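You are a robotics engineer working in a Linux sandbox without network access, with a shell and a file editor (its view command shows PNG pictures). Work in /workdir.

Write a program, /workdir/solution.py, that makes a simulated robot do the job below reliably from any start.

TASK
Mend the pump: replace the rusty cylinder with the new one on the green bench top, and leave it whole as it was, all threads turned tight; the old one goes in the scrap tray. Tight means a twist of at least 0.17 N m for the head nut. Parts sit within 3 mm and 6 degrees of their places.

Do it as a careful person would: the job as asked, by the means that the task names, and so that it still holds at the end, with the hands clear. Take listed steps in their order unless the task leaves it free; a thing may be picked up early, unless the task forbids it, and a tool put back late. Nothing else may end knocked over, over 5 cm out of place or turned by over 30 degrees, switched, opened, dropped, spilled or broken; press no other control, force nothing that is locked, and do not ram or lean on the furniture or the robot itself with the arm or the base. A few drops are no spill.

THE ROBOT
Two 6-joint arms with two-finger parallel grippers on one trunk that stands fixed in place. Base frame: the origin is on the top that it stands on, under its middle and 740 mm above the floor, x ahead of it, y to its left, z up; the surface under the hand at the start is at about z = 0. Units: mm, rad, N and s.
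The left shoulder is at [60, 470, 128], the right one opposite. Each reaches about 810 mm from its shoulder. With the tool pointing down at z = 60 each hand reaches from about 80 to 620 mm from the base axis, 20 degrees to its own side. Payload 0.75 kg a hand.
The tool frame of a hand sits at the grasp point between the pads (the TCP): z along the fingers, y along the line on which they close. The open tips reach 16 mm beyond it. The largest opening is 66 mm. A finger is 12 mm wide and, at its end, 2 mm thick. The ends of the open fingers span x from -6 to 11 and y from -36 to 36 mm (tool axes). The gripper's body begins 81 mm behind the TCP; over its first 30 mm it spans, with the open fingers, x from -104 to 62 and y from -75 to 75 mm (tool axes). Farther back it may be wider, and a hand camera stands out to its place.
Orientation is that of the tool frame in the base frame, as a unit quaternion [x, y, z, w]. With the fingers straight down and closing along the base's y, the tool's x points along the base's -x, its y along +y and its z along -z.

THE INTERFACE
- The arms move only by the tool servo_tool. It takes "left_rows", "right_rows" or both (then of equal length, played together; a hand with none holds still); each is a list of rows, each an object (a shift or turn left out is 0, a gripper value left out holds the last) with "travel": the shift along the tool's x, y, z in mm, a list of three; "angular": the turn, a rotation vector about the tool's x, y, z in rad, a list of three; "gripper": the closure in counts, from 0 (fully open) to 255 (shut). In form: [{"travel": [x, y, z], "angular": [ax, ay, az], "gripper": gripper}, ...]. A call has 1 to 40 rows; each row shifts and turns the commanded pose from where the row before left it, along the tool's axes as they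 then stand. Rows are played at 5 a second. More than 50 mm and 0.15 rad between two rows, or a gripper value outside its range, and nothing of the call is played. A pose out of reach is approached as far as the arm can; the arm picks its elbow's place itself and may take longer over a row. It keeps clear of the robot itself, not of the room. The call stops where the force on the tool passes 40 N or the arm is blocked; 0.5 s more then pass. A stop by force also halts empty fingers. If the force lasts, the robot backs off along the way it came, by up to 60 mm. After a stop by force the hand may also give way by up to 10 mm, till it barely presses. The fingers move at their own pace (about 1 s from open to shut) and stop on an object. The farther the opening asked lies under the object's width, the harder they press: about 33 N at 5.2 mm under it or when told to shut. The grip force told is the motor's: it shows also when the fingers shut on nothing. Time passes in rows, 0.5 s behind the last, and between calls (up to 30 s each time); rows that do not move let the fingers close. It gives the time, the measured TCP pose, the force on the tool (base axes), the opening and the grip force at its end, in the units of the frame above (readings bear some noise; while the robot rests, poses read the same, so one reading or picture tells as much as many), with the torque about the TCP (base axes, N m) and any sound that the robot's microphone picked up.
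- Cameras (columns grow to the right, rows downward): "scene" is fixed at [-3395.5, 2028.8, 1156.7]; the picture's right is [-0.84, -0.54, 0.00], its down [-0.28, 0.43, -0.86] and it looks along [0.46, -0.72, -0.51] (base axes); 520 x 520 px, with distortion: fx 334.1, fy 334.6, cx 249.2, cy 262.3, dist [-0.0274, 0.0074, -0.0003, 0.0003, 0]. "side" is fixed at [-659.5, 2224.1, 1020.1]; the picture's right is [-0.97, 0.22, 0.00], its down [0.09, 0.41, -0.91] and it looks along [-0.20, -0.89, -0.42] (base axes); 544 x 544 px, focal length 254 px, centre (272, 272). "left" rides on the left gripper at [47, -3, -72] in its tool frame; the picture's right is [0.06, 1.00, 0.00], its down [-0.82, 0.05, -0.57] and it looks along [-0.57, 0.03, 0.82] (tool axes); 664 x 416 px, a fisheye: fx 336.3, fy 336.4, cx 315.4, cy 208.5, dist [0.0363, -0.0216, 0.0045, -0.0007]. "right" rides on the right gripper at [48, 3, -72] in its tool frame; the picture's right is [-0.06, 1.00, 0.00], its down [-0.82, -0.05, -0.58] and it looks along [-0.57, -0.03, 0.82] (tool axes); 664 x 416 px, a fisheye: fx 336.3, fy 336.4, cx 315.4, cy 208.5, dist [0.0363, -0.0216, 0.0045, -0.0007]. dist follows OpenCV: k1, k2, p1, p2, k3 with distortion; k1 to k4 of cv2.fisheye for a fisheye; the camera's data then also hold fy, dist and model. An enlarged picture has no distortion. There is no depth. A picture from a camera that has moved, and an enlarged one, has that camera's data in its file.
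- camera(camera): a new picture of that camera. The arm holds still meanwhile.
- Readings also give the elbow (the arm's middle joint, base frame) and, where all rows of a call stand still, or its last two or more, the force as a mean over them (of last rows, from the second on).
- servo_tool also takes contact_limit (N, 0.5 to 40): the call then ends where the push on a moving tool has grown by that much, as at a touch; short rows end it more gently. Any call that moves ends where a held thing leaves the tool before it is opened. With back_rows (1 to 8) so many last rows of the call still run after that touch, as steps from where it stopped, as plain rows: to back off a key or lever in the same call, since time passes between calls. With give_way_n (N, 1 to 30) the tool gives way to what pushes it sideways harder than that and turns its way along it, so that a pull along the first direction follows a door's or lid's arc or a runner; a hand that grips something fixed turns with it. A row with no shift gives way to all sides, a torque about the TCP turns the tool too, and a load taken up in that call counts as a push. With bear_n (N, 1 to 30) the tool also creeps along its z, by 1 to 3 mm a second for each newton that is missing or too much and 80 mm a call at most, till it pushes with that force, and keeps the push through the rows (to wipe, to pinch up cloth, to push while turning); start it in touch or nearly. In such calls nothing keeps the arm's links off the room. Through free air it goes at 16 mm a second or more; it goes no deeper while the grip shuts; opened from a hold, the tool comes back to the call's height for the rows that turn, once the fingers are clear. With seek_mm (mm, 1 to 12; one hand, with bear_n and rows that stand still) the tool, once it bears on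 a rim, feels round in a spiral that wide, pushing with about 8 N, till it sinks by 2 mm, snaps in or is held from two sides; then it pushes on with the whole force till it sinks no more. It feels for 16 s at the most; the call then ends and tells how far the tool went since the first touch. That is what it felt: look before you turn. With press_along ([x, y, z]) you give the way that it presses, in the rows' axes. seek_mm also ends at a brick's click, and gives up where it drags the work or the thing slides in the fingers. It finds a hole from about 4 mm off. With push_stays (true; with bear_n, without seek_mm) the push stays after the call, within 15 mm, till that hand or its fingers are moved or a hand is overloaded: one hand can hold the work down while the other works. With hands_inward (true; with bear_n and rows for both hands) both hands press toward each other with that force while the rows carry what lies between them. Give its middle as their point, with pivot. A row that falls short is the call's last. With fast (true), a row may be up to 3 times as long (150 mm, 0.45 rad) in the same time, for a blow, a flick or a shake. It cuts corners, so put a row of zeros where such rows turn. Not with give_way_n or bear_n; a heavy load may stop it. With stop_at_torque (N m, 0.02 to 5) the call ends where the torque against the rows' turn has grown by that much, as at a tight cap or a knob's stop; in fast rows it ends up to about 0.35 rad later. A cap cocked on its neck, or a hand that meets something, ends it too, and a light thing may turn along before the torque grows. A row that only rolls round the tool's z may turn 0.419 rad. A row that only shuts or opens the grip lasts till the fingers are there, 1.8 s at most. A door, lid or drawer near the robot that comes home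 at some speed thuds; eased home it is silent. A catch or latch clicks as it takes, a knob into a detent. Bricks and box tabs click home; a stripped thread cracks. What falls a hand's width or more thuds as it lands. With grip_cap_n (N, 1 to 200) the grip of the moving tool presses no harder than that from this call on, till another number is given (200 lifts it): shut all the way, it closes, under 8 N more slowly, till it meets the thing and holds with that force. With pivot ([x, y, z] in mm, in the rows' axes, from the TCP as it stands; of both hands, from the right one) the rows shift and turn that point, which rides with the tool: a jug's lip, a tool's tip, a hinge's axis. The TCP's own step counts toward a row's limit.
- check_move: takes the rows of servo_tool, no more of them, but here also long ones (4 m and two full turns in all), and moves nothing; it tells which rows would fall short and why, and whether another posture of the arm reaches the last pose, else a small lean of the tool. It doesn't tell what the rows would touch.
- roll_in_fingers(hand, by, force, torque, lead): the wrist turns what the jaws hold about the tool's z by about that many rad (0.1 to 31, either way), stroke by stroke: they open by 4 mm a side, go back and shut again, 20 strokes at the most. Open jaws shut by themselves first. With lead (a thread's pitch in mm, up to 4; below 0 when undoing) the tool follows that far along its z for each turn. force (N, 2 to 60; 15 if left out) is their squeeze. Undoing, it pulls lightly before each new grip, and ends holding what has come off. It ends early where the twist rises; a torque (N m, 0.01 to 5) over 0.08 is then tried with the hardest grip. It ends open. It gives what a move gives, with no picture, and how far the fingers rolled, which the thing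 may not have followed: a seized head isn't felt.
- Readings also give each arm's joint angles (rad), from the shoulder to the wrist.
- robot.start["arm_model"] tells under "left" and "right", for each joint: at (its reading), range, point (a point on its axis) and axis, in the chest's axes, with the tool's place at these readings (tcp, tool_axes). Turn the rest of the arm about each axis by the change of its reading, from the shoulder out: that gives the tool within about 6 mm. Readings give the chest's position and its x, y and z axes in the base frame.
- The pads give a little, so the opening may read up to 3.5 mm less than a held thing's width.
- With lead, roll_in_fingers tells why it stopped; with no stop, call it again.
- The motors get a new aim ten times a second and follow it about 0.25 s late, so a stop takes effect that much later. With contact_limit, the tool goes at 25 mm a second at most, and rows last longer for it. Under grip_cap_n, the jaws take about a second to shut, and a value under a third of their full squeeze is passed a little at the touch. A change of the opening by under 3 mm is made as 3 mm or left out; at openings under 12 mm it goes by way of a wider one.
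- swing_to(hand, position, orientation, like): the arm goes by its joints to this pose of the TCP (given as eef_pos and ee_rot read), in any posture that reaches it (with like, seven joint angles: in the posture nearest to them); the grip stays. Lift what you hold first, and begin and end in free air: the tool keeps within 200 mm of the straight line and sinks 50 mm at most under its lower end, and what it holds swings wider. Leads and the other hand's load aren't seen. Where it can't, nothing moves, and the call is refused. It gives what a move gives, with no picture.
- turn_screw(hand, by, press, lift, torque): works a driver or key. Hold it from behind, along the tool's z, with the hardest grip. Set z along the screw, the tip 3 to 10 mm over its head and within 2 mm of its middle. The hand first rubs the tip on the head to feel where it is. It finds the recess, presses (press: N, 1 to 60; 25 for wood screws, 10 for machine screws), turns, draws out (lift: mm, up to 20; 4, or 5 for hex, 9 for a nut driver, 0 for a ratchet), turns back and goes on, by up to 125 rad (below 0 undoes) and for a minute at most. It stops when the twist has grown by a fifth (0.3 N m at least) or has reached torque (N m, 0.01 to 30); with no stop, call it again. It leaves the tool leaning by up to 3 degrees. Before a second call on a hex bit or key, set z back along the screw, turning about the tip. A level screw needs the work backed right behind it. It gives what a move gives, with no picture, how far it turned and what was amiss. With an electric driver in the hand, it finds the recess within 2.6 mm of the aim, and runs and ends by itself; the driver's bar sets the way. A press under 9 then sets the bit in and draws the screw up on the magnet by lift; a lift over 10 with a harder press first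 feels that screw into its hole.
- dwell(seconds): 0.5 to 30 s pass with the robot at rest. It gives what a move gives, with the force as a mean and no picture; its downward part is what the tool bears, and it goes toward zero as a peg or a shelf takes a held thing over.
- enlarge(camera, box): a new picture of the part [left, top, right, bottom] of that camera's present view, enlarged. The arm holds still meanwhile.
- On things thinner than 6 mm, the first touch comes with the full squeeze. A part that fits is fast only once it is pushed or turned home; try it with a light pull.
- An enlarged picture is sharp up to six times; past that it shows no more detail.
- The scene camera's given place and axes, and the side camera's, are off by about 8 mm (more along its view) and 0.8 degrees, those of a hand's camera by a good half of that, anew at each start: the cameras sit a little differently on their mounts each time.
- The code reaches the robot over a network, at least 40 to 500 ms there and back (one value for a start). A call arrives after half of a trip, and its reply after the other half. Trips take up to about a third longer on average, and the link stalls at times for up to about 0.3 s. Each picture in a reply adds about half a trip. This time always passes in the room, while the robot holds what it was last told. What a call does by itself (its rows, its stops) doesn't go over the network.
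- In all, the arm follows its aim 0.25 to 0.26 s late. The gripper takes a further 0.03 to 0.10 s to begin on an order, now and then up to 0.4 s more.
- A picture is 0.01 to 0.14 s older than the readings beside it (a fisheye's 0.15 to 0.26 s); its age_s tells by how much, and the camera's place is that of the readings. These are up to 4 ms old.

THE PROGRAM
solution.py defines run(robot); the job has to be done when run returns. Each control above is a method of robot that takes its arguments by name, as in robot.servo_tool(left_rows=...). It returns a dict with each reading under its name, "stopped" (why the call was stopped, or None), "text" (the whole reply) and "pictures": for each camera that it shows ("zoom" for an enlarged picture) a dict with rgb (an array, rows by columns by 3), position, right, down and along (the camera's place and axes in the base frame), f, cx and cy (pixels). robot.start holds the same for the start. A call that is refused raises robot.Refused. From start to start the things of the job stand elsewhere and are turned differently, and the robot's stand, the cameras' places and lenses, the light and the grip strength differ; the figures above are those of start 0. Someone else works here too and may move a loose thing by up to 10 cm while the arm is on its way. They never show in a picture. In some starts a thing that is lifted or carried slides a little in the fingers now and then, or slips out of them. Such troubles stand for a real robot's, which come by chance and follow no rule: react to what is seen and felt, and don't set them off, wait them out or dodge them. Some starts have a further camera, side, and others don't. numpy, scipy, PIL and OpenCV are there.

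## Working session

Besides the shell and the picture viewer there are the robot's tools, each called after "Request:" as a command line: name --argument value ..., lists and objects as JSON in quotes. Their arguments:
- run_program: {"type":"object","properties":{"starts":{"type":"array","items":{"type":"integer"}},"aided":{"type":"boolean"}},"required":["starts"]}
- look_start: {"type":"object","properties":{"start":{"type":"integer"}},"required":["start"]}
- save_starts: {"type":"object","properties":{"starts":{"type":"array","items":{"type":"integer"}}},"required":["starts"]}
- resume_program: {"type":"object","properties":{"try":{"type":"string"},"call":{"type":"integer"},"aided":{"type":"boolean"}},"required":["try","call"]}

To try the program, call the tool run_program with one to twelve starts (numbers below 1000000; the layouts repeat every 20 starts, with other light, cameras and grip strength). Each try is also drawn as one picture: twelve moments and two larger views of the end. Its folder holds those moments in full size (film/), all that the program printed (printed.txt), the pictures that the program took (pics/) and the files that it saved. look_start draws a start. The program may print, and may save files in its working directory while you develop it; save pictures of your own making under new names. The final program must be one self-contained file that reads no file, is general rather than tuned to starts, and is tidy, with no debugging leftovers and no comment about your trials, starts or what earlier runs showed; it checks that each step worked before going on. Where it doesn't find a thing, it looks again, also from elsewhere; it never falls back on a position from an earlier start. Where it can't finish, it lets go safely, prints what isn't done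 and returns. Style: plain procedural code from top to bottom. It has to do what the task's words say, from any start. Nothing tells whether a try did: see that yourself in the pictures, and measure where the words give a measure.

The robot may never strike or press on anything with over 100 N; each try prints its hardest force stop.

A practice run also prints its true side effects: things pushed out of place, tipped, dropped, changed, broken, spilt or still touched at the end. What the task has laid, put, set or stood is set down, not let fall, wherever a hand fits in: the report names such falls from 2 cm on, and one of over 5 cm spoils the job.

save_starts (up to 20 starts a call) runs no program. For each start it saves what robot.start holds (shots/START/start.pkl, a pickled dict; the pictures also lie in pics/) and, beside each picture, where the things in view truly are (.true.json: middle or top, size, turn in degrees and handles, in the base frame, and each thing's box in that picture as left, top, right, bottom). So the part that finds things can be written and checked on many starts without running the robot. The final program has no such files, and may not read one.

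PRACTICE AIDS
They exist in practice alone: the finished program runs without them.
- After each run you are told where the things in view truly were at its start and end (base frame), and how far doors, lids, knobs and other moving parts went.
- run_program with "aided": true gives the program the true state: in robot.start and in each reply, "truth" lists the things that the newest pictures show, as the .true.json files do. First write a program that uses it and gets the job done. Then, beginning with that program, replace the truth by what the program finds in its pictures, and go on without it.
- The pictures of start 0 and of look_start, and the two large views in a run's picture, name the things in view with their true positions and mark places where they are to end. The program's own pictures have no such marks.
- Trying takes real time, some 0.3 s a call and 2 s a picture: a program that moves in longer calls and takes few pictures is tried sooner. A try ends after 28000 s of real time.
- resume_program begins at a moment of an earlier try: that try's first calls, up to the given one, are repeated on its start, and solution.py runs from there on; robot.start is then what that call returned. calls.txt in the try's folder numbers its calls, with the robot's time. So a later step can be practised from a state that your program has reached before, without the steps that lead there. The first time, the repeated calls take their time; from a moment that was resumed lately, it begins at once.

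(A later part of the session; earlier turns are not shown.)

```bash
cd /workdir; wc -l src/*; cat src/h_steps.py
```

```text
    86 src/a_geom.py
   252 src/b_shapes.py
   193 src/c_vision.py
   232 src/d_arm.py
   135 src/e_look.py
   227 src/f_survey.py
   189 src/f_tfind.py
   333 src/g_handle.py
   464 src/h_steps.py
   135 src/y_dev.py
  2246 total
# ---------------------------------------------------------------- nuts

STROKE = 3.8
SNUG, TIGHT = 0.08, 0.27


def rolls(angle):
    """Rows that turn the wrist alone, anticlockwise seen from above."""
    count = int(abs(angle) / 0.41) + 1
    return [{"angular": [0, 0, -angle / count]}] * count


def turn_wrist(arm, rows, **options):
    """Play rows that only roll and grip."""
    arm["aim"] = arm["aim"] - np.eye(6)[5] * sum(row["angular"][2] for row in rows if "angular" in row)
    send(arm, rows, **options)


def rolls_to(arm, yaw):
    return rolls(yaw - heading(arm, tool_pose(arm)))


def first_yaw(arm):
    """Where an undoing stroke begins; the strokes keep the hand's bracket away from the trunk."""
    return -STROKE / 2 - 0.37 * arm["side"]


def on_stud(arm, nut, height):
    """A nut's pose so high over its seat, turned so that the camera sees the pump."""
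    return upright(nut["seat"][:3, 3] + (0, 0, height), -arm["side"] * np.pi / 2)


def centre_on(arm, nut):
    """Set the open fingers round a nut on its stud."""
    target = nut["pose"] @ pinch(nut)
    turn_wrist(arm, rolls_to(arm, heading(arm, target)))
    move(arm, target, pace=5)
    look(arm)
    truth(LAST[0], nut)  # DEV
    settle(arm, target)


def unscrew(arm, nut):
    """Turn a nut off its stud, and end holding it above."""
    nut["pose"], nut["state"] = upright(nut["pose"][:3, 3], first_yaw(arm)), "fixed"
    close_in(arm, nut, pinch(nut), nut["width"])
    nut["state"], loose = "loose", counts(nut["width"] + 10)
    for strokes in (11, 3, 3):
        for _ in range(strokes):
            turn_wrist(arm, [{"gripper": 255}, *rolls(STROKE), {}, {"gripper": loose}, *rolls(-STROKE)])
        nut["pose"] = on_stud(arm, nut, THREAD)
        centre_on(arm, nut)
        grab(arm, nut, pinch(nut), nut["width"])
        held = tool_pose(arm)
        move(arm, shifted(held, z=5), pace=2, free=False)
        say("  pull", mm(gap(held, tool_pose(arm))), slack(arm))  # DEV
        if tool_pose(arm)[2, 3] > held[2, 3] + 2.5:
            nut["screwed"] = False
            lift_off(arm)
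            return
        let_go(arm)
        move(arm, on_stud(arm, nut, THREAD / 2) @ pinch(nut), pace=5)
        turn_wrist(arm, rolls_to(arm, first_yaw(arm)))
    raise Setback("a nut does not come off")


def start_nut(arm, nut):
    """Set the held nut on its stud and run it down to about a turn above its seat."""
    bring_over(arm, on_stud(arm, nut, STUD_TOP - NUT_Z), 20)
    put_on(arm, on_stud(arm, nut, THREAD), STUD_TOP, 1)
    let_go(arm)
    nut["screwed"], nut["twists"], loose = True, [], counts(nut["width"] + 10)
    for stroke in range(10):
        if stroke % 3 == 0:
            nut["pose"] = on_stud(arm, nut, THREAD - PITCH * (stroke + 0.5) * STROKE / (2 * np.pi))
            centre_on(arm, nut)
        if stroke < 9:
            turn_wrist(arm, [*rolls_to(arm, first_yaw(arm) + STROKE), {"gripper": 255}])
            turn_wrist(arm, [*rolls(-STROKE), {}, {"gripper": loose}], stop_at_torque=0.2)


def twist(arm):
    """The torque with which the work resists a clockwise turn of the wrist."""
    name, reply = arm["name"], arm["reply"]
    return -Rotation.from_quat(reply[name + "_ee_rot"]).as_matrix()[:, 2] @ reply[name + "_ft_torque"]


def drawn_down(arm, nut):
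    """Look from two sides whether a nut is down on the cover."""
    pictures, nut["pose"] = [], on_stud(arm, nut, 0)
    draw_back(arm, 45)
    for yaw in (0.9, 2.2):
        turn_wrist(arm, [*rolls_to(arm, -arm["side"] * yaw), {}, {}])
        pictures.append(look(arm))
    return spot(pictures, arm["scene"], nut) and seated(nut)


def tighten(arm, nut, goal):
    """Turn a nut on in small steps until the twist is so much over that of free running, and look that it is down."""
    twists, rise, snug = nut["twists"], 0, bool(nut["twists"])
    for _ in range(5):
        turn_wrist(arm, rolls_to(arm, first_yaw(arm) + STROKE))
        set_fingers(arm, 0)
        while rise < goal and heading(arm, tool_pose(arm)) > first_yaw(arm):
            turn_wrist(arm, rolls(-0.07 if snug or rise > 0.16 else -0.15 if rise > 0.07 else -0.3))
            twists.append(twist(arm))
            rise = np.mean(twists[-2:]) - min(np.median(twists[:9]), 0.1)
        say("tighten", np.round(twists, 2), arm["opening"])  # DEV
        set_fingers(arm, nut["width"] + 16)
        if rise >= goal:
            break
    if rise < goal or not drawn_down(arm, nut):
        nut["pose"] = on_stud(arm, nut, 0)
        raise Setback("a nut does not draw down")


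# ---------------------------------------------------------------- the steps

PIPE_LEAN = 0.25


def fetch(arm, shape):
    """Pick a part up by its usual hold."""
    make_ready(arm, shape)
    if shape.get("screwed"):
        unscrew(arm, shape)
    else:
        pick_up(arm, shape, pinch(shape))


def on_pump(shape):
    return shape["state"] != "riding" and carry(shape["pose"], shape["corners"])[:, 2].max() > CYLINDER_Z + 5


def put_aside(arm, shape):
    if shape.get("screwed"):
        shape["pose"] = on_stud(arm, shape, 0)
    make_ready(arm, shape)
    if on_pump(shape):
        place = first_deliverable(arm, shape, pinch(shape), free_places(arm, shape, pinch(shape)))
        if place is None:
            raise Trouble(f"there is no free place for the {shape['kind']}")
        fetch(arm, shape)
        bring_over(arm, place)
        set_down(arm, place)


def pipe_rests(side, lying):
    """The poses of the pipe with its bar across the nuts of a head."""
    return [shifted(turn @ lying, *((0, side * HEAD_Y, NUT_Z + NUT_H + 5) - (turn @ lying)[:3, 3])) for turn in TWOFOLD]


def park_pipe(near, far):
    """Pull the pipe out of both ports, or take it from where it has fallen, and hang it on the good head's nuts."""
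    pipe, side = far["scene"]["pipe"], far["side"]
    rest = pipe_rests(side, np.eye(4))[0]
    for _ in range(4):
        miss = np.abs(pipe["pose"][:3, 3] - rest[:3, 3])
        if not pipe["tumbled"] and (miss < (20, 10, 4)).all() and abs(pipe["pose"][1, 0]) < 0.3:
            return
        if seated(pipe):
            pipe["pose"] = upright(pipe["pose"][:3, 3], -side * np.pi / 2)
            pick_up(far, pipe, pinch(pipe, PIPE_LEAN))
            move(far, shifted(tool_pose(far), y=side * 50, z=10))
            bring_over(far, rest, 12)
            set_down(far, rest)
        elif not set_right((far, near), pipe, np.eye(3)[2], lambda arm, hold, lying: pipe_rests(side, lying)):
            rearrange(far, pipe)
    raise Setback("the pipe does not come to hang")


def strip_head(near, far):
    """Put the parts above the rusty cylinder on the bench."""
    scene, side = near["scene"], near["side"]
    nuts = [("nut", side, end) for end in (-1, 1)]
    for name in nuts + [(kind, side) for kind in ("cover", "gasket", "valve", "plate")]:
        if on_pump(scene[name]):
            put_aside(near, scene[name])


def scrap_cylinder(near, far):
    """Take the rusty cylinder off its piston and stand it in the tray."""
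    old, tray = near["scene"]["cylinder", near["side"]], near["scene"]["tray"]
    if (np.abs(carry(inv(tray["pose"]), middle_of(old))) < (35, 25, 36)).all():
        return
    make_ready(near, old)
    poses = upright((*tray["pose"][:2, 3], 4)) @ ROUND
    rooms = room_for(near, hand_balls(66), poses @ pinch(old), old)
    order = np.argsort([abs(heading(near, pose)) - room for pose, room in zip(poses, rooms.clip(max=20))])
    place = first_deliverable(near, old, pinch(old), list(poses[order]))
    if place is None:
        raise Trouble("the tray is out of reach")
    fetch(near, old)
    bring_over(near, place, 90)
    confirm(near, tray)
    set_down(near, upright((*tray["pose"][:2, 3], 4), yaw_of(place)))


def cylinder_way(arm, seat):
    """A cylinder comes down beside the studs and passes between them, with the fingers above their tops."""
    beside = shifted(seat, y=arm["side"] * 75)
    return [shifted(beside, z=STUD_TOP + 20 - CYLINDER_Z), shifted(beside, z=68), shifted(seat, z=68)]


def plan_cylinder(arms, new):
    """Choose the hand, its lean and its yaws with which the new cylinder gets from the bench onto the piston."""
    options = []
    for arm in () if new["tumbled"] else arms:
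        for lean in (0, 0.2, 0.35, 0.5, 0.6):
            hold = pinch(new, lean)
            seat = upright(new["seat"][:3, 3], -arm["side"] * 0.6 * (lean > 0))
            way = [pose @ hold for pose in (*cylinder_way(arm, seat), seat)]
            if any(joints_for(arm, pose, arm["joints"]) is None for pose in way):
                continue
            poses = upright(new["pose"][:3, 3]) @ ROUND
            rooms = room_for(arm, hand_balls(66), poses @ hold, new)
            for index in np.argsort([5 * abs(heading(arm, pose) + arm["side"]) for pose in poses] - rooms.clip(max=35)):
                start = shifted(poses[index] @ hold, z=30)
                if rooms[index] > 0 and joints_for(arm, start, arm["joints"]) is not None and reachable(arm, [
                        *approach(arm, {**new, "pose": poses[index]}, hold),
                        *route(arm, start, way[0], balls_with(new, inv(hold), 66), new), *way[1:]]):
                    merit = min(rooms[index], 20) - 30 * lean + 5 * (arm is arms[0])
                    options.append((merit, arm, hold, poses[index], seat))
                    say("  option", arm["name"], lean, round(rooms[index]), round(np.degrees(yaw_of(poses[index]))))  # DEV
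                    break
    return max(options, key=lambda option: option[0])[1:] if options else None


def fit_cylinder(near, far):
    """Bring the new cylinder onto the piston."""
    new = near["scene"]["new"]
    if seated(new):
        return
    uncover(near, new)
    plan = plan_cylinder((near, far), new)
    if plan is None:
        rearrange(near, new)
        raise Setback("the new cylinder had to be stood elsewhere")
    arm, hold, new["pose"], seat = plan
    pick_up(arm, new, hold)
    first, *way = cylinder_way(arm, seat)
    bring_over(arm, first, 0)
    for pose in way:
        check_grip(arm)
        move(arm, with_load(arm, pose), pace=12)
    put_on(arm, seat, PISTON_TOP - 1)
    leave_seated(arm)
    move(arm, shifted(tool_pose(arm), y=arm["side"] * 50, z=60))


def build_head(near, far):
    """Put the valve plate, the valve, the gasket and the cover back."""
    entries = {"plate": STUD_TOP - 1, "valve": PLATE_Z + 4, "gasket": STUD_TOP - 1, "cover": STUD_TOP - 5}
    for kind, entry in entries.items():
        shape = near["scene"][kind, near["side"]]
        if shape["state"] != "riding" and not seated(shape):
            fetch(near, shape)
            bring_over(near, upright((*shape["seat"][:2, 3], entry)), 20)
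            put_on(near, shape["seat"], entry)
            leave_seated(near)
        if kind in ("cover", "gasket") and shape["state"] == "loose":
            shape["state"] = "fixed"


def fit_nuts(near, far):
    """Bring both nuts down on the cover before either is made tight."""
    for end, goal in ((-1, SNUG), (1, TIGHT), (-1, TIGHT)):
        nut = near["scene"]["nut", near["side"], end]
        reached = nut.get("reached", 0)
        if reached < goal:
            nut["reached"] = 0
            if reached:
                close_in(near, nut, pinch(nut), nut["width"])
            else:
                fetch(near, nut)
                start_nut(near, nut)
            tighten(near, nut, goal)
            nut["reached"] = goal


def watch_pipe(arm):
    """Two pictures of the ports from either side of the pump."""
    side, pictures = arm["side"], []
    views = [hand_at((-90, side * 200, 300), -side * 1.15, 0.55), hand_at((110, side * 200, 300), -side * 2.1, 0.5)]
    for view in sorted(views, key=lambda view: norm(gap(tool_pose(arm), view)[:3])):
        if norm(gap(tool_pose(arm), view)[:3]) > 20:
            move(arm, *between(arm, tool_pose(arm), view), pace=45)
        pictures.append(look(arm))
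    return pictures


def fit_pipe(near, far):
    """One hand brings the pipe over the ports while the other watches its legs."""
    scene, side = far["scene"], far["side"]
    pipe = scene["pipe"]
    ports = np.array([scene["gasket", end]["pose"][:2, 3] for end in (side, -side)])
    seat = upright((*ports.mean(0), PIPE_Z), np.arctan2(*(ports[1] - ports[0])[::-1]))
    if seated(pipe):
        return
    park_pipe(near, far)
    pipe["pose"] = max(pipe["pose"] @ TWOFOLD, key=lambda pose: pose[0, 0])
    pick_up(far, pipe, pinch(pipe, PIPE_LEAN))
    high = shifted(seat, z=STUD_TOP + 22 + LEG - PIPE_Z)
    bring_over(far, shifted(high, y=side * 50), 0)
    move(far, with_load(far, high))
    put_on(far, seat, PORT_TOP + LEG, 12, lambda: watch_pipe(near))
    let_go(far)
    draw_back(far)
    pipe["pose"] = seat
    if not (spot(watch_pipe(near), scene, pipe) and seated(pipe)):
        lose(pipe)
        raise Setback("the pipe does not sit right")


# ---------------------------------------------------------------- the job

def withdraw(arm):
    """Take a hand out of whatever it was at."""
    tool = tool_pose(arm)
    if tool[2, 3] < 280 and min(room_for(arm, balls_of(arm), [tool]), headroom(balls_of(arm), tool)) < 20:
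        if arm["load"]:
            lift_off(arm)
        else:
            set_fingers(arm, min(arm["opening"] + 14, 66))
            follow(arm, joint_path(arm, [retreat(arm, tool, 50)], 12) or [arm["joints"]] * 2)
    stand_by(arm)


def lay_down(arm):
    """Put down what a hand holds, as level as it can be without a new grip."""
    load, hold = arm["load"], inv(arm["grip"])
    check_grip(arm)
    if load["kind"] == "pipe" and not load["tumbled"]:
        places = pipe_rests(-rusty_side(arm["scene"]), np.eye(4))
    else:
        places = free_places(arm, load, hold, hand_at((0, 0, 0)) @ arm["grip"] if load["tumbled"] else np.eye(4))
    place = first_deliverable(arm, load, hold, places)
    if place is None:
        raise Trouble(f"there is no free place for the {load['kind']}")
    bring_over(arm, place)
    set_down(arm, place)


def find_again(arms, shape):
    """Search for a lost thing; a gasket or a valve may be hidden by the part that fell with it."""
    scene, point = arms[0]["scene"], middle_of(shape)
    mate = scene.get(({"gasket": "cover", "valve": "plate"}.get(shape["kind"]), arms[0]["side"]))
    if shape["kind"] == "valve":
        with_mate = in_pocket(look_around(arms, middle_of(shape, mate["pose"]), (230, 300), 3), scene, shape, mate)
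    else:
        with_mate = shape["kind"] == "gasket" and seated(mate)
    if with_mate:
        shape.update(pose=mate["pose"], state="loose", tumbled=mate["tumbled"])
    elif not hunt(arms, shape, point):
        covered = mate and (shape["kind"] == "gasket" or mate["tumbled"])
        if covered:
            point = middle_of(mate)
            rearrange(arms[0], mate)
        if not (covered and hunt(arms, shape, point)):
            hunt_everywhere(arms, shape)
    together = mate and norm(middle_of(shape) - middle_of(shape, mate["pose"])) < 2
    if together and not (shape["tumbled"] or mate["tumbled"]):
        stack(*((shape, mate) if shape["kind"] == "gasket" else (mate, shape)))
    if shape["kind"] == "nut":
        shape["screwed"] = on_pump(shape) and norm((shape["pose"] - shape["seat"])[:2, 3]) < 3


def recover(arms):
    """Get both hands clear, put what they hold where nothing lost may lie, and find all that is lost."""
    things = sorted(arms[0]["scene"].values(), key=lambda shape: shape["kind"] in ("gasket", "valve"))
    for arm in arms:
        withdraw(arm)
    for arm in arms:
        if arm["load"]:
            for shape in things:
                if shape["state"] == "lost":
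                    hunt(arms, shape, middle_of(shape))
            stand_by(arm["other"])
            lay_down(arm)
    for shape in things:
        if shape["state"] == "lost":
            find_again(arms, shape)
    for arm in arms:
        stand_by(arm)


def persist(step, arms):
    """Do a step, and after each setback take it up again from how things then are.

    The step is given the arm near the rusty head and then the far one.
    """
    arms = sorted(arms, key=lambda arm: arm["side"] != rusty_side(arm["scene"]))
    for attempt in range(10):
        try:
            if attempt:
                recover(arms)
            return step(*arms)
        except Setback as setback:
            print(f"Setback: {setback}.")
            say("SETBACK", step.__name__, setback)  # DEV
            checkpoint(f"call{DEV['calls']}", arms)  # DEV
    raise Trouble("there were too many setbacks")


def take_stock(*arms):
    """Find the pump, its rusty head, the tray and the new cylinder."""
    scene, views = arms[0]["scene"], []
    for arm in arms:
        stand_by(arm)
    for arm in arms:
        views.append(survey(arm))
        map_bench(arm, views[-1], [scene["body"]])
    set_origin(arms[0])  # DEV
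    old = scene["cylinder", max((-1, 1), key=lambda side: rustiness(scene, views[0] + views[1], side))]
    old["warm"] = True
    for name, shape in (("tray", tray_shape(np.eye(4))), ("new", {**cylinder_shape(old["seat"]), "mirrors": True})):
        scene[name], shape["state"] = shape, "lost"
        if not any(see_standing(scene, pictures, shape) for pictures in (views[0] + views[1], *views)):
            hunt_everywhere(arms, shape)
        map_bench(arms[0], [], [shape])


def new_arms(robot):
    scene = whole_pump()
    bench = {"bare": np.zeros(CELLS.shape[:2], bool), "free": np.zeros(CELLS.shape[:2]), "wall": np.inf}
    arms = [new_arm(robot, name, scene, bench) for name in ("left", "right")]
    arms[0]["other"], arms[1]["other"] = arms[::-1]
    DEV["arms"] = arms  # DEV
    return arms


def clear_hand(arm):
    """Take a hand away from the work; what it still holds goes to a free place, or else down until it touches."""
    for attempt in range(3):
        try:
            withdraw(arm)
            if arm["load"] and attempt == 0:
                lay_down(arm)
            elif arm["load"]:
                rows = rows_through(arm, joint_path(arm, [shifted(tool_pose(arm), z=-300)], 10) or [])
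                note_readings(arm, arm["robot"].servo_tool(**{arm["name"] + "_rows": rows[:40]}, contact_limit=12))
                arm["aim"] = arm["joints"]
                let_go(arm)
            return withdraw(arm)
        except Exception as error:
            print(f"The {arm['name']} hand is not yet clear: {error}.")


def run(robot):
    arms = new_arms(robot)
    steps = [take_stock, park_pipe, strip_head, scrap_cylinder, fit_cylinder, build_head, fit_nuts, fit_pipe]
    try:
        while steps:
            persist(steps[0], arms)
            checkpoint(steps[0].__name__, arms)  # DEV
            del steps[0]
        print("The pump is mended.")
    except Exception as error:
        say(traceback.format_exc())  # DEV
        print(f"Stopped: {error}. Not done: " + ", ".join(step.__name__.replace("_", " ") for step in steps) + ".")
    for arm in arms:
        clear_hand(arm)
```

```bash
cd /workdir; awk '/CHECKPOINT build_head/{f=1} f' runs/070_start414/dev.txt | head -90 | cut -c1-220; sed -n 320,530p runs/070_start414/calls.txt | cut -c1-140 | head -20; cat /tmp/sheet.py
```

```text
[306 p75] CHECKPOINT build_head
[309 p76]    spot left 0.66 37 nut [1.4 0.7 2.5] [-0.  0. -0.] at [-136.8  130.5    6.4]
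[311 p77]    spot left 0.77 43 nut [ 0.5 -0.2 -0.8] [ 0. -0.  0.] at [-136.2  130.4    5.6]
[313 p77] close in nut [-0.1  1.1 -1.5] [ 0.4 -0.1 -0. ]
[314 p77] grab nut 23.0
[317 p78]    grip left 0.88 49 nut [-1.  -0.4  3.3] [-0.1  0.2 -0. ] at [-137.2  132.9   31.2] 0.3
[320 p79]    locate left 0.65 289 [-1.   0.5 -1. ] [ 0.3 -0.2 -0. ]
[320 p79]    grip left 0.91 51 nut [-1.   0.2  1.6] [-0.2  0.2 -0. ] at [-38.7  95.6 211.5] 0.6
[322 p80]    locate left 0.59 239 [0. 0. 0.] [0. 0. 0.]
[322 p80]    grip left 0.88 49 nut [-0.3  0.1  0.3] [-0.1 -0.   0. ] at [-40.   94.5 198.7] 0.1
[324 p80]   above [-0.2 -0.   0.6] [-0.1 -0.   0. ]
[325 p80]    press [-0.   0.2  3.2] [-0.7 -0.  -0.1] F [0.6, -0.3, 2.1] slack [ 1  9  4 -1 -1  3] open 23.0
[326 p81]    locate left 0.63 239 [0.4 0.2 0.2] [ 0.1 -0.  -0.1]
[326 p81]    grip left 0.84 47 nut [-0.3  0.1  0.4] [-0.   0.1 -0. ] at [-38.5  94.7 193. ] 0.5
[329 p82]    locate left 0.64 285 [ 0.2  0.7 -0.5] [-0.1 -0.   0. ]
[329 p82]    grip left 0.86 48 nut [ 0.1  0.  -0. ] [-0.1  0.1  0. ] at [-39.5  96.7 214.2] 0.2
[331 p83]    locate left 0.60 242 [-0.3 -0.5  0.5] [ 0.  -0.  -0.1]
[331 p83]    grip left 0.84 47 nut [-0.   0.1  0.1] [-0.1  0.1  0. ] at [-38.5  95.8 199.6] 0.2
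[334 p83]   above [-0.5  0.4  1. ] [-0.2  0.1 -0.1]
[335 p83]    press [-0.  -0.6  3. ] [-0.5 -0.1 -0.2] F [-0.3, -5.8, 9.4] slack [ 0  4  9  0 -4  2] open 22.9
[336 p84]    locate left 0.64 246 [ 0.1  0.  -0.3] [0.1 0.1 0.1]
[336 p84]    grip left 0.84 47 nut [-0.3  0.1  0.5] [-0.1  0.4 -0. ] at [-38.9  93.9 192.3] 0.0
[337 p84]    press [1.6 0.3 1.1] [-0.2 -0.3  0.1] F [0.3, -1.1, 0.9] slack [ 2  4  3  5 -2  1] open 22.9
[342 p85]    locate left 0.68 276 [-0.4 -0.4 -0.3] [-0.1 -0.2 -0.1]
[354 p86]    locate left 0.64 225 [ 0.7 -0.  -0.1] [ 0.  -0.1  0. ]
[363 p87]    locate left 0.64 206 [-0.2 -0.2  0.3] [-0.1  0.  -0.1]
[375 p88]    locate left 0.63 197 [-0.3  0.1  0.1] [ 0.1 -0.   0. ]
[390 p88] tighten [0.03 0.06 0.02 0.04 0.08 0.04 0.05 0.04 0.04 0.08 0.01 0.06 0.07] 22.9
[399 p88] tighten [0.03 0.06 0.02 0.04 0.08 0.04 0.05 0.04 0.04 0.08 0.01 0.06 0.07 0.05 0.06 0.05 0.09 0.13 0.15] 22.9
[405 p90]    locate left 0.69 162 [ 0.2 -0.2  0.4] [0.2 0.3 0.3]
[405 p90]    spot left 0.78 87 nut [ 2.2  2.7 -0.4] [-0.  0. -0.] at [-36.8  97.7 183.6]
[405 p90] SETBACK fit_nuts a nut does not draw down
[405 p90] CHECKPOINT call405
[410 p91]    locate left 0.59 172 [0. 0. 0.] [0. 0. 0.]
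[412 p92]    locate left 0.60 159 [-0.8 -0.   1.1] [-0.1  0.1 -0.2]
[415 p92] close in nut [-0.3  0.4 -0.5] [ 0.1  0.1 -0.2]
[429 p93]    locate left 0.66 239 [-0.2 -0.3 -0.9] [-0.1 -0.6 -0.2]
[433 p93] grab nut 23.2
[434 p93]   pull [-0.7 -0.2  5.1] [0.1 0.  0.2] F [0.8, -4.5, 1.4] slack [-2 -1  1  0 -1 -5] open 23.2
[437 p94]    locate left 0.65 274 [-0.4  0.5  0.5] [0.  0.1 0. ]
[437 p94]    grip left 0.95 53 nut [ 3.2 -0.   0.4] [-0.   0.1  0. ] at [-38.9  98.5 206.6] 0.3
[440 p95]    locate left 0.64 287 [ 0.3 -0.  -0.9] [ 0.1 -0.1 -0.1]
[440 p95]    grip left 1.00 56 nut [-0.4  0.1  0.5] [-0.1 -0.1  0. ] at [-39.1  94.1 212.4] 0.1
[442 p96]    locate left 0.65 262 [-0.2 -0.3  0.4] [-0.1  0.  -0.1]
[442 p96]    grip left 0.98 55 nut [-0.1  0.   0.2] [-0.1 -0.1  0. ] at [-39.6  94.2 197.9] 0.1
[445 p96]   above [-0.  -0.9  0.6] [-0.3 -0.   0. ]
[446 p96]    press [-0.6 -2.3  1.9] [-0.4 -0.  -0.3] F [-0.3, -7.3, 8.3] slack [-2 -3 12  0 -3  3] open 23.0
[447 p97]    locate left 0.66 254 [ 0.5 -0.   0.3] [-0.1  0.1  0.2]
[447 p97]    grip left 0.84 47 nut [-0.8  0.1  0.6] [-0.   0.6  0. ] at [-39.1  91.7 191.6] 0.2
[448 p97]    press [-0.3 -1.5  1.6] [-0.5  0.  -0.2] F [0.7, -5.9, 10.4] slack [-1  2  7 -1  1  4] open 23.0
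[453 p98]    locate left 0.67 260 [-0.2 -0.1 -0.3] [ 0.1 -0.1 -0.1]
[457 p98]   ! servo_tool  ['heard: thud']
[463 p99]    locate left 0.65 232 [ 0.   0.3 -0.2] [-0.  -0.1 -0. ]
[473 p100]    locate left 0.67 244 [-0.6 -0.1  0.2] [ 0.   0.1 -0.1]
[478 p100]   ! servo_tool stopped in row 4 (left hand): the held thing left the tool; the commanded pose is now the measured one []
[478 p100] SETBACK fit_nuts stopped in row 4 (left hand): the held thing left the tool; the commanded pose is now the measured one
[478 p100] CHECKPOINT call478
[483 p101]    locate left 0.62 182 [0.7 0.8 0.2] [0.3 0.3 0.1]
[485 p102]    locate left 0.58 149 [0. 0. 0.] [0. 0. 0.]
[490 p102] close in nut [-0.5  0.5 -0.1] [ 0.1  0.  -0.1]
[496 p102]   ! servo_tool stopped in row 6 (left hand): the held thing left the tool; the commanded pose is now the measured one []
[496 p102] SETBACK fit_nuts stopped in row 6 (left hand): the held thing left the tool; the commanded pose is now the measured one
[496 p102] CHECKPOINT call496
[501 p103]    locate left 0.57 168 [0. 0. 0.] [0. 0. 0.]
[503 p104]    locate left 0.59 152 [0. 0. 0.] [0. 0. 0.]
[508 p104] close in nut [-0.2  0.5 -2.7] [ 0.1 -0.   0. ]
[522 p105]    locate left 0.66 221 [ 0.3  0.7 -0.8] [-0.4 -0.1 -0.4]
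[525 p105] grab nut 0.0
[526 p105] SETBACK fit_nuts the nut is not gripped
[526 p105] CHECKPOINT call526
[535 p107]    locate left 0.67 316 [ 1.6  5.8 -5.2] [-0.3  0.3  0.1]
[538 p108]    locate left 0.63 361 [-1.6  2.  -2.1] [-0.7 -0.   0.1]
[541 p109]    locate left 0.67 303 [2.5 2.1 0.2] [ 0.1  0.5 -0.2]
[541 p109]   guess nut 4 0.53 0.27 [  1.  96. 192.] 30
[550 p112]    locate left 0.69 382 [ 2.3  1.6 -1.7] [-0.2  0.  -0.3]
[550 p112] closely nut 3 0.44 0.28 [  1.  93. 190.] 151
[550 p112]   guess nut 4 0.51 0.22 [  8.  89. 184.] 118
[550 p112]   guess nut 4 0.55 0.17 [ -1. -93. 194.] 66
[560 p115] closely nut 3 0.53 0.25 [ -0. -89. 193.] 87
[560 p115]   guess nut 4 0.48 0.29 [  7.  94. 190.] 101
[560 p115]   guess nut 4 0.47 0.29 [ -9. 101. 201.] 66
[560 p115]   guess nut 4 0.46 0.22 [  1.  95. 189.] 66
[572 p119]   guess nut 4 0.63 0.22 [-85. 312.  11.] 28
[576 p120]    locate left 0.65 35 [0. 0. 0.] [0. 0. 0.]
[580 p121]    locate left 0.31 5 [0. 0. 0.] [0. 0. 0.]
[580 p121] closely nut 2 0.52 0.33 [-83. 309.  13.] 17
[580 p121]   guess nut 4 0.56 0.30 [-61. 208. 197.] 15
[586 p123]    locate left 0.63 269 [-0.3 -0.6 -0.3] [ 0.  -0.  -0.3]
[589 p124] closely nut 3 0.43 0.26 [-65. 192. 206.] 22
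[589 p124]   guess nut 4 0.62 0.19 [-83. 320.   5.] 139
320 705.0 s camera
321 707.5 s servo_tool
322 707.6 s camera
323 709.6 s servo_tool
324 711.0 s servo_tool
325 713.7 s servo_tool
326 714.0 s camera
327 716.3 s servo_tool
328 718.2 s servo_tool
329 718.3 s camera
330 720.8 s servo_tool
331 721.0 s camera
332 723.1 s servo_tool
333 724.5 s servo_tool
334 726.0 s servo_tool
335 728.7 s servo_tool
336 728.8 s camera
337 731.0 s servo_tool
338 732.5 s servo_tool
339 733.8 s servo_tool
import sys,glob,cv2,numpy as np
run,out,a,b,step=sys.argv[1],sys.argv[2],int(sys.argv[3]),int(sys.argv[4]),int(sys.argv[5])
fs=[f for f in sorted(glob.glob(f'/workdir/runs/{run}/pics/*.png')) if 'scene' not in f and 'side' not in f]
print(len(fs))
fs=fs[a:b or None:step]
ims=[]
for f in fs:
    im=cv2.resize(cv2.imread(f),None,fx=0.36,fy=0.36,interpolation=cv2.INTER_AREA)
    cv2.putText(im,f.split('/')[-1][:-4],(3,12),0,0.4,(0,255,255),1); ims.append(im)
c=7
while len(ims)%c: ims.append(ims[0]*0)
cv2.imwrite(out,np.vstack([np.hstack(ims[i:i+c]) for i in range(0,len(ims),c)]))
```

```bash
cd /workdir; cat src/g_handle.py
```

```text
# ---------------------------------------------------------------- handling parts

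PAD_X = 3.5


def pinch(shape, lean=0):
    """The tool's usual pose on a part, in the part's axes; a nut lies on the axis of the wrist."""
    return hand_at((0, 0, shape["pinch"]), 0, lean) @ pose_of((0 if shape["kind"] == "nut" else -PAD_X, 0, -TIP))


def ajar(width):
    return min(width + 14, 66)


def backed(tool, distance):
    return tool @ pose_of((0, 0, -distance))


def retreat(arm, tool, distance):
    """A pose backed along the tool, but raised instead as far as that would lead into the wall or the unknown."""
    poses = np.array([shifted(backed(tool, distance - rise), z=rise) for rise in np.linspace(0, distance, 9)])
    balls = balls_of(arm)
    free = (free_at(arm, carry(poses, balls[:, :3])) - balls[:, 3]).min(1)
    return [*poses[free > min(free[-1], 0)], poses[-1]][0]


def with_load(arm, pose):
    return pose @ inv(arm["grip"])


def unsettle(arm):
    arm["aim doubt"] = np.maximum(arm["aim doubt"], 0.008)


def approach(arm, shape, hold):
    """The way from where the hand is to a hold on a part."""
    tool = shape["pose"] @ hold
    return [*route(arm, tool_pose(arm), retreat(arm, tool, 80), hand_balls(66)), tool]


def close_in(arm, shape, hold, width):
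    """Bring the open fingers round a part, looking on the way whether it is still there."""
    stand_by(arm["other"])
    for distance, pace in ((80, 35), (28, 14)):
        travel(arm, retreat(arm, shape["pose"] @ hold, distance), pace, ajar(width))
        look(arm) if shape["state"] == "fixed" else confirm(arm, shape)
    target = shape["pose"] @ hold
    move(arm, backed(target, 24), backed(target, 4), pace=8)
    settle(arm, backed(target, 4))
    move(arm, target, pace=3, free=target[2, 3] > 50)
    say("close in", shape["kind"], mm(gap(target, tool_pose(arm))))  # DEV


def grab(arm, shape, hold, width):
    """Shut the fingers on a part, and see that they stop at its width."""
    set_fingers(arm, 0)
    say("grab", shape["kind"], arm["opening"])  # DEV
    if abs(arm["opening"] - width) > (1.3 if shape["kind"] == "gasket" else 2.8):
        set_fingers(arm, ajar(width))
        lose(shape)
        raise Setback(f"the {shape['kind']} is not gripped")
    grip = inv(tool_pose(arm)) @ shape["pose"]
    grip[1, 3] -= (grip @ hold @ (PAD_X, 0, TIP, 1))[1]
    arm["load"], arm["grip"], arm["held at"], shape["state"] = shape, grip, arm["opening"], "held"
    unsettle(arm)


def lift_off(arm):
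    """Raise the held part straight up until it is clear of the studs or the bench."""
    tool, bottom = tool_pose(arm), lowest(arm["load"], tool_pose(arm) @ arm["grip"])
    move(arm, shifted(tool, z=6), pace=2.5)
    if bottom > CYLINDER_Z - 10:
        move(arm, shifted(tool, z=max(STUD_TOP + 12 - bottom, 12)), pace=6)
    else:
        move(arm, retreat(arm, shifted(tool, z=6), 24 + 100 * (1 + tool[2, 2])), pace=6)
    check_grip(arm)


def pick_up(arm, shape, hold, width=None):
    close_in(arm, shape, hold, width or shape["width"])
    grab(arm, shape, hold, width or shape["width"])
    lift_off(arm)


def press_to(arm, pose, beyond, pace=2.5):
    """Lower the load to a pose and aim a little beyond; gives by how much it stays short."""
    target = with_load(arm, pose)
    move(arm, shifted(target, z=-beyond), pace=pace, free=False)
    say("   press", mm(gap(target, tool_pose(arm))), slack(arm))  # DEV
    return (tool_pose(arm) @ arm["grip"])[2, 3] - pose[2, 3]


def tips_clear(arm, pose):
    """A pose for the load, raised by as much as the fingers would reach below the load."""
    tips = headroom(hand_balls(arm["opening"]), with_load(arm, pose))
    return shifted(pose, z=max(lowest(arm["load"], pose) - tips, 0))


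def let_go(arm):
    """Stop pressing and open the fingers."""
    move(arm, tool_pose(arm), free=False)
    load, arm["load"] = arm["load"], None
    load["pose"], load["state"] = tool_pose(arm) @ arm["grip"], "loose"
    set_fingers(arm, arm["opening"] + 16)
    unsettle(arm)


def draw_back(arm, distance=70):
    move(arm, backed(tool_pose(arm), 30), backed(tool_pose(arm), distance), pace=12)


def free_places(arm, shape, hold, lying=np.eye(4), user=None):
    """Poses on the bench for a part that is to lie so, the best first: near, with room, and in the user's reach."""
    lying = shifted(lying, *-middle_of(shape, lying)[:2], -lowest(shape, lying))
    radius = norm(carry(lying, shape["corners"])[:, :2], axis=1).max()
    places = arm["bench"]["places"]
    distance, room = from_shoulder(user or arm, places), room_at(arm, places + (0, 0, 5)) - radius
    forearm = places - outwards(user or arm, places) * np.linspace(0.15, 1 - 170 / distance, 10)[..., None]
    good = (np.abs(distance - 390) < 170) & (room > 6) & (free_at(arm, forearm).min(0) > 30)
    places, room, distance = places[good], room[good], distance[good]
    start = shape["pose"] @ hold
    below = np.min([gap_to(other, np.linspace(start[:3, 3] * (1, 1, 0), places, 6) + (0, 0, 3)).min(0)
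                    for other in present(arm["scene"], shape, arm["scene"]["body"])], 0)
    costs = norm((places - start[:3, 3])[:, :2], axis=1) + 0.7 * (radius + 15 - below).clip(0)
    costs += (arm["bench"]["edge"] + 170 - places[:, 0]).clip(0) + 2 * (distance - 480).clip(0)
    for other in arm["scene"].values():
        if other["state"] == "lost" and "trail" in other:
            costs += 4 * (radius + 100 - norm(places[:, None] - other["trail"], axis=2).min(1)).clip(0)
    options = []
    for turn in ROUND[::2]:
        poses = np.tile(turn @ lying, (len(places), 1, 1))
        poses[:, :3, 3] += places
        spare = spare_reach(arm, shifted(poses @ hold, z=50))
        least = np.min([room, spare, room_for(arm, hand_balls(66), poses @ hold, shape)], 0)
        swing = abs(heading(arm, poses[0] @ hold) - heading(arm, start)) if len(poses) else 0
        options += zip((costs + 0.4 * (35 - least).clip(0) ** 2 + 15 * swing)[least > 6], poses[least > 6])
    return [pose for _, pose in sorted(options, key=lambda option: option[0])]


def deliverable(arm, shape, hold, pose):
    """Whether the hand can carry a part from where it is to a pose."""
    start, end = backed(shape["pose"] @ hold, 30), pose @ hold
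    if joints_for(arm, end, arm["zero"]) is None or room_for(arm, hand_balls(66), [backed(end, 70)], shape) < 0:
        return False
    way = route(arm, start, shifted(end, z=35), balls_with(shape, inv(hold), 66), shape)
    return reachable(arm, [*route(arm, tool_pose(arm), start, hand_balls(66)), *way, end, backed(end, 70), end])


def first_deliverable(arm, shape, hold, poses):
    thinned = poses[:12] + poses[12:120:3] + poses[120::30]
    return next((pose for pose in thinned if deliverable(arm, shape, hold, pose)), None)


def set_down(arm, pose):
    """Lower the held part from above a pose until it rests there, and leave it."""
    load = arm["load"]
    check_grip(arm)
    release = tips_clear(arm, pose)
    move(arm, with_load(arm, shifted(release, z=7)), pace=6)
    for depth in (2, 5, 8, 12):
        if press_to(arm, release, depth) + depth > 1.5:
            break
    let_go(arm)
    load["pose"] = shifted(load["pose"], z=pose[2, 3] - release[2, 3])
    draw_back(arm)
    if load["tumbled"]:
        come_to_rest(load, np.pi if load["kind"] == "pipe" and lowest(load) > CYLINDER_Z else 0.3)
    confirm(arm, load)


def bring_over(arm, pose, height=35):
    travel(arm, with_load(arm, shifted(pose, z=height)), pace=25)


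def put_on(arm, seat, entry, beyond=3, watch=None):
    """Lower the held part onto its seat; its origin is at the height entry when it meets what guides it.

    It passes the threads of the studs in short steps, and where it catches it is lifted and aimed a little aside.
    """
    load = arm["load"]
    for x, y in ((0, 0), (0, 0), (0.8, 0), (0, 0.8), (-0.8, 0), (0, -0.8)):
        above = shifted(seat, x, y, entry - seat[2, 3])
        for height in (20, 5):
            move(arm, with_load(arm, shifted(above, z=height)), pace=6)
            check_grip(arm, watch and watch())
        settle(arm, with_load(arm, shifted(above, z=4)), 0.4)
        say("  above", mm(gap(with_load(arm, shifted(above, z=4)), tool_pose(arm))))  # DEV
        press_to(arm, shifted(above, z=-4), 1, pace=1.5)
        check_grip(arm, watch and watch())
        entered = load["pose"][2, 3] < entry - 1.5 and tilt_of(load["pose"]) < 0.04
        depths = (10, 16) if load["kind"] in ("plate", "gasket", "cover") else ()
        if entered and all(press_to(arm, shifted(above, z=-depth), 1) < 3.5 for depth in depths):
            home = tips_clear(arm, shifted(seat, x, y))
            if any(press_to(arm, home, push, pace=3) < 2.5 for push in (beyond, beyond + 5)):
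                return
        move(arm, shifted(tool_pose(arm), z=max(entry + 8 - (tool_pose(arm) @ arm["grip"])[2, 3], 5)), pace=5)
    raise Setback(f"the {load['kind']} does not go on")


def leave_seated(arm):
    """Let go of a part on its seat, and look that it stays there."""
    load = arm["load"]
    let_go(arm)
    draw_back(arm)
    load["pose"] = upright(load["seat"][:3, 3], yaw_of(load["pose"]))
    confirm(arm, load)
    truth(LAST[0], load)  # DEV
    if not seated(load):
        raise Setback(f"the {load['kind']} does not sit right")


def face(arm, shape):
    """Of an upright part's like poses take one in which the hand gets at it; gives whether there is one."""
    poses, hold, balls = shape["pose"] @ shape["twins"], pinch(shape), hand_balls(ajar(shape["width"]))
    rooms = np.min([room_for(arm, balls, backed(poses @ hold, distance), shape) for distance in (0, 25, 50)], 0)
    for index in np.argsort(-4 * shape["twins"][:, 0, 0] - rooms.clip(max=12)):
        if not shape["tumbled"] and rooms[index] > 2:
            if reachable(arm, approach(arm, {**shape, "pose": poses[index]}, hold)):
                shape["pose"] = poses[index]
                return True
    return False


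# ---------------------------------------------------------------- parts that lie badly

LEANS = span(np.pi, np.pi / 24)[1:]


def holds_on(arm, shape):
    """The holds on a part that leave the hand room, in its axes: tool poses, widths, and what speaks against each."""
    spins = shape["twins"]
    if shape["kind"] == "pipe":
        spins = np.array([pose_of(turn=(spin, 0, 0)) @ turn for spin in LEANS[::2] for turn in TWOFOLD])
    lines = [(spin, shape["width"], 0) for spin in spins]
    if "thickness" in shape:
        lines += [(pose_of(turn=(side * np.pi / 2, 0, 0)), shape["thickness"], 10) for side in (-1, 1)]
    if "ends" in shape:
        at, width = shape["ends"]
        lines += [(turn @ upright((at, 0, 0), side * np.pi / 2), width, 8) for turn in TWOFOLD for side in (-1, 1)]
    steps = grid(span(shape["corners"][:, 0].max() // 40 * 30, 30), 0, (-1, 2, 5, 8, 12), 0, LEANS, 0)
    ways = np.array([hand_at((x, 0, 0), 0, lean) @ pose_of((-PAD_X, 0, depth - TIP))
                     for x, _, depth, _, lean, _ in steps])
    alone, found = {**shape, "pose": np.eye(4)}, []
    for turn, width, dislike in lines:
        holds, balls = shifted(turn @ ways, z=shape["middle"]), hand_balls(ajar(width))
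        tools = shape["pose"] @ holds
        good = (tools[:, 2, 2] < -0.45) & (np.abs(tools[:, 2, 1]) < 0.72) & (headroom(balls, tools) > -1)
        good[good] = gap_to(alone, carry(holds[good], hand_balls(width + 5)[:, :3])).min(1, initial=9) > 0
        if good.any():
            tools = tools[good]
            room = np.min([room_for(arm, balls, backed(tools, distance), shape) for distance in (0, 25, 50)], 0)
            costs = dislike + 0.2 * np.abs(steps[good, 0]) - 0.8 * steps[good, 2] - room.clip(max=12)
            costs += 15 * np.abs(tools[:, 2, 1]) + 20 * (1 + tools[:, 2, 2])
            found += [(hold, width, cost) for hold, cost in zip(holds[good][room > 1], costs[room > 1])]
    return found


def set_right(arms, shape, up, places):
    """Take a part however it lies and set it down, with its axis up as near to plumb as a hand can turn it.

    The function places gives the poses to choose from for an arm, a hold and a way to lie. Gives whether it was done.
    """
    found = holds_on(arms[0], shape)
    if not found:
        return False
    for arm in arms:
        stand_by(arm)
    holds, widths, costs = map(np.array, zip(*found))
    tools = np.array([pose_of(turn=(roll, 0, 0)) @ hand_at((0, 0, 0), 0, lean)
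                      for roll in (0, -0.75, 0.75) for lean in LEANS[(LEANS > -0.8) & (LEANS < 1.6)]])
    lying = tools @ inv(holds)[:, None]
    plumb = lying[..., 2, :3] @ up
    either = "reversible" in shape or not up[2]
    room = np.array([headroom(hand_balls(ajar(width)), tools) - lowest(shape, poses)
                     for width, poses in zip(widths, lying)])
    costs = costs[:, None] + 70 * np.arccos((np.abs(plumb) if either else plumb).clip(-1, 1))
    costs += 40 * np.abs(tools[:, 2, 1]) + 20 * (1 + tools[:, 2, 2]) - room.clip(max=4) + DICE.uniform(0, 3, room.shape)
    gets_at, failed = {}, np.zeros((2, *room.shape))
    for hold, tool in np.argwhere(room > -0.5)[np.argsort(costs[room > -0.5])]:
        for index, arm in enumerate(arms):
            if failed[index, :, tool].sum() > 1 or failed[index, hold].sum() > 3 or failed.sum() > 40 or arm["load"]:
                continue
            if (index, hold) not in gets_at:
                gets_at[index, hold] = (joints_for(arm, shape["pose"] @ holds[hold], arm["zero"]) is not None
                                        and reachable(arm, approach(arm, shape, holds[hold])))
            if gets_at[index, hold]:
                place = first_deliverable(arm, shape, holds[hold], places(arm, holds[hold], lying[hold, tool]))
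                failed[index, hold, tool] = 1
                if place is not None:
                    say("set right", shape["kind"], arm["name"], "width", widths[hold], "pick", np.degrees(tilt_of(shape["pose"] @ holds[hold])).round() - 180, "set", np.degrees(tilt_of(tools[tool])).round() - 180, "tilt", np.degrees(tilt_of(shape["pose"])).round(), "to", np.degrees(tilt_of(place)).round(), place[:3, 3].round(), "fails", failed.sum() - 1)  # DEV
                    pick_up(arm, shape, holds[hold], widths[hold])
                    if shape["tumbled"] and place[2, 3] < CYLINDER_Z:
                        place = place @ holds[hold] @ arm["grip"]
                        place = shifted(place, z=-lowest(shape, place))
                    bring_over(arm, place)
                    set_down(arm, place)
                    stand_by(arm)
                    return True
    return False


def rearrange(user, shape):
    """Let either hand bring a part to a free place on the bench, and as near to upright as it can, for the user."""
    up = np.eye(3)[1 if shape["kind"] == "pipe" else 2]
    for next_user in (user, None) if shape["tumbled"] else (user,):
        if set_right((user, user["other"]), shape, up,
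                     lambda arm, hold, lying: free_places(arm, shape, hold, lying, next_user)):
            return
    lose(shape)
    raise Setback(f"the {shape['kind']} lies where no hand gets at it")


def uncover(arm, shape):
    """Put aside what has fallen on a part."""
    for other in present(arm["scene"], shape):
        points = outline({**other, "tumbled": True}, np.array([0, 0, 1e4]))[:, :3]
        under = min(gap_to(shape, points - (0, 0, depth)).min() for depth in (0, 2, 4)) < -1
        if under and "width" in other and other["state"] == "loose" and middle_of(other)[2] > middle_of(shape)[2] + 2:
            rearrange(arm, other)


def make_ready(arm, shape):
    """See that a hand can take a part by its usual hold."""
    for _ in range(4):
        if shape["state"] == "fixed" or shape.get("screwed"):
            return
        uncover(arm, shape)
        if face(arm, shape):
            return
        rearrange(arm, shape)
    raise Setback(f"the {shape['kind']} does not come to lie right")
```

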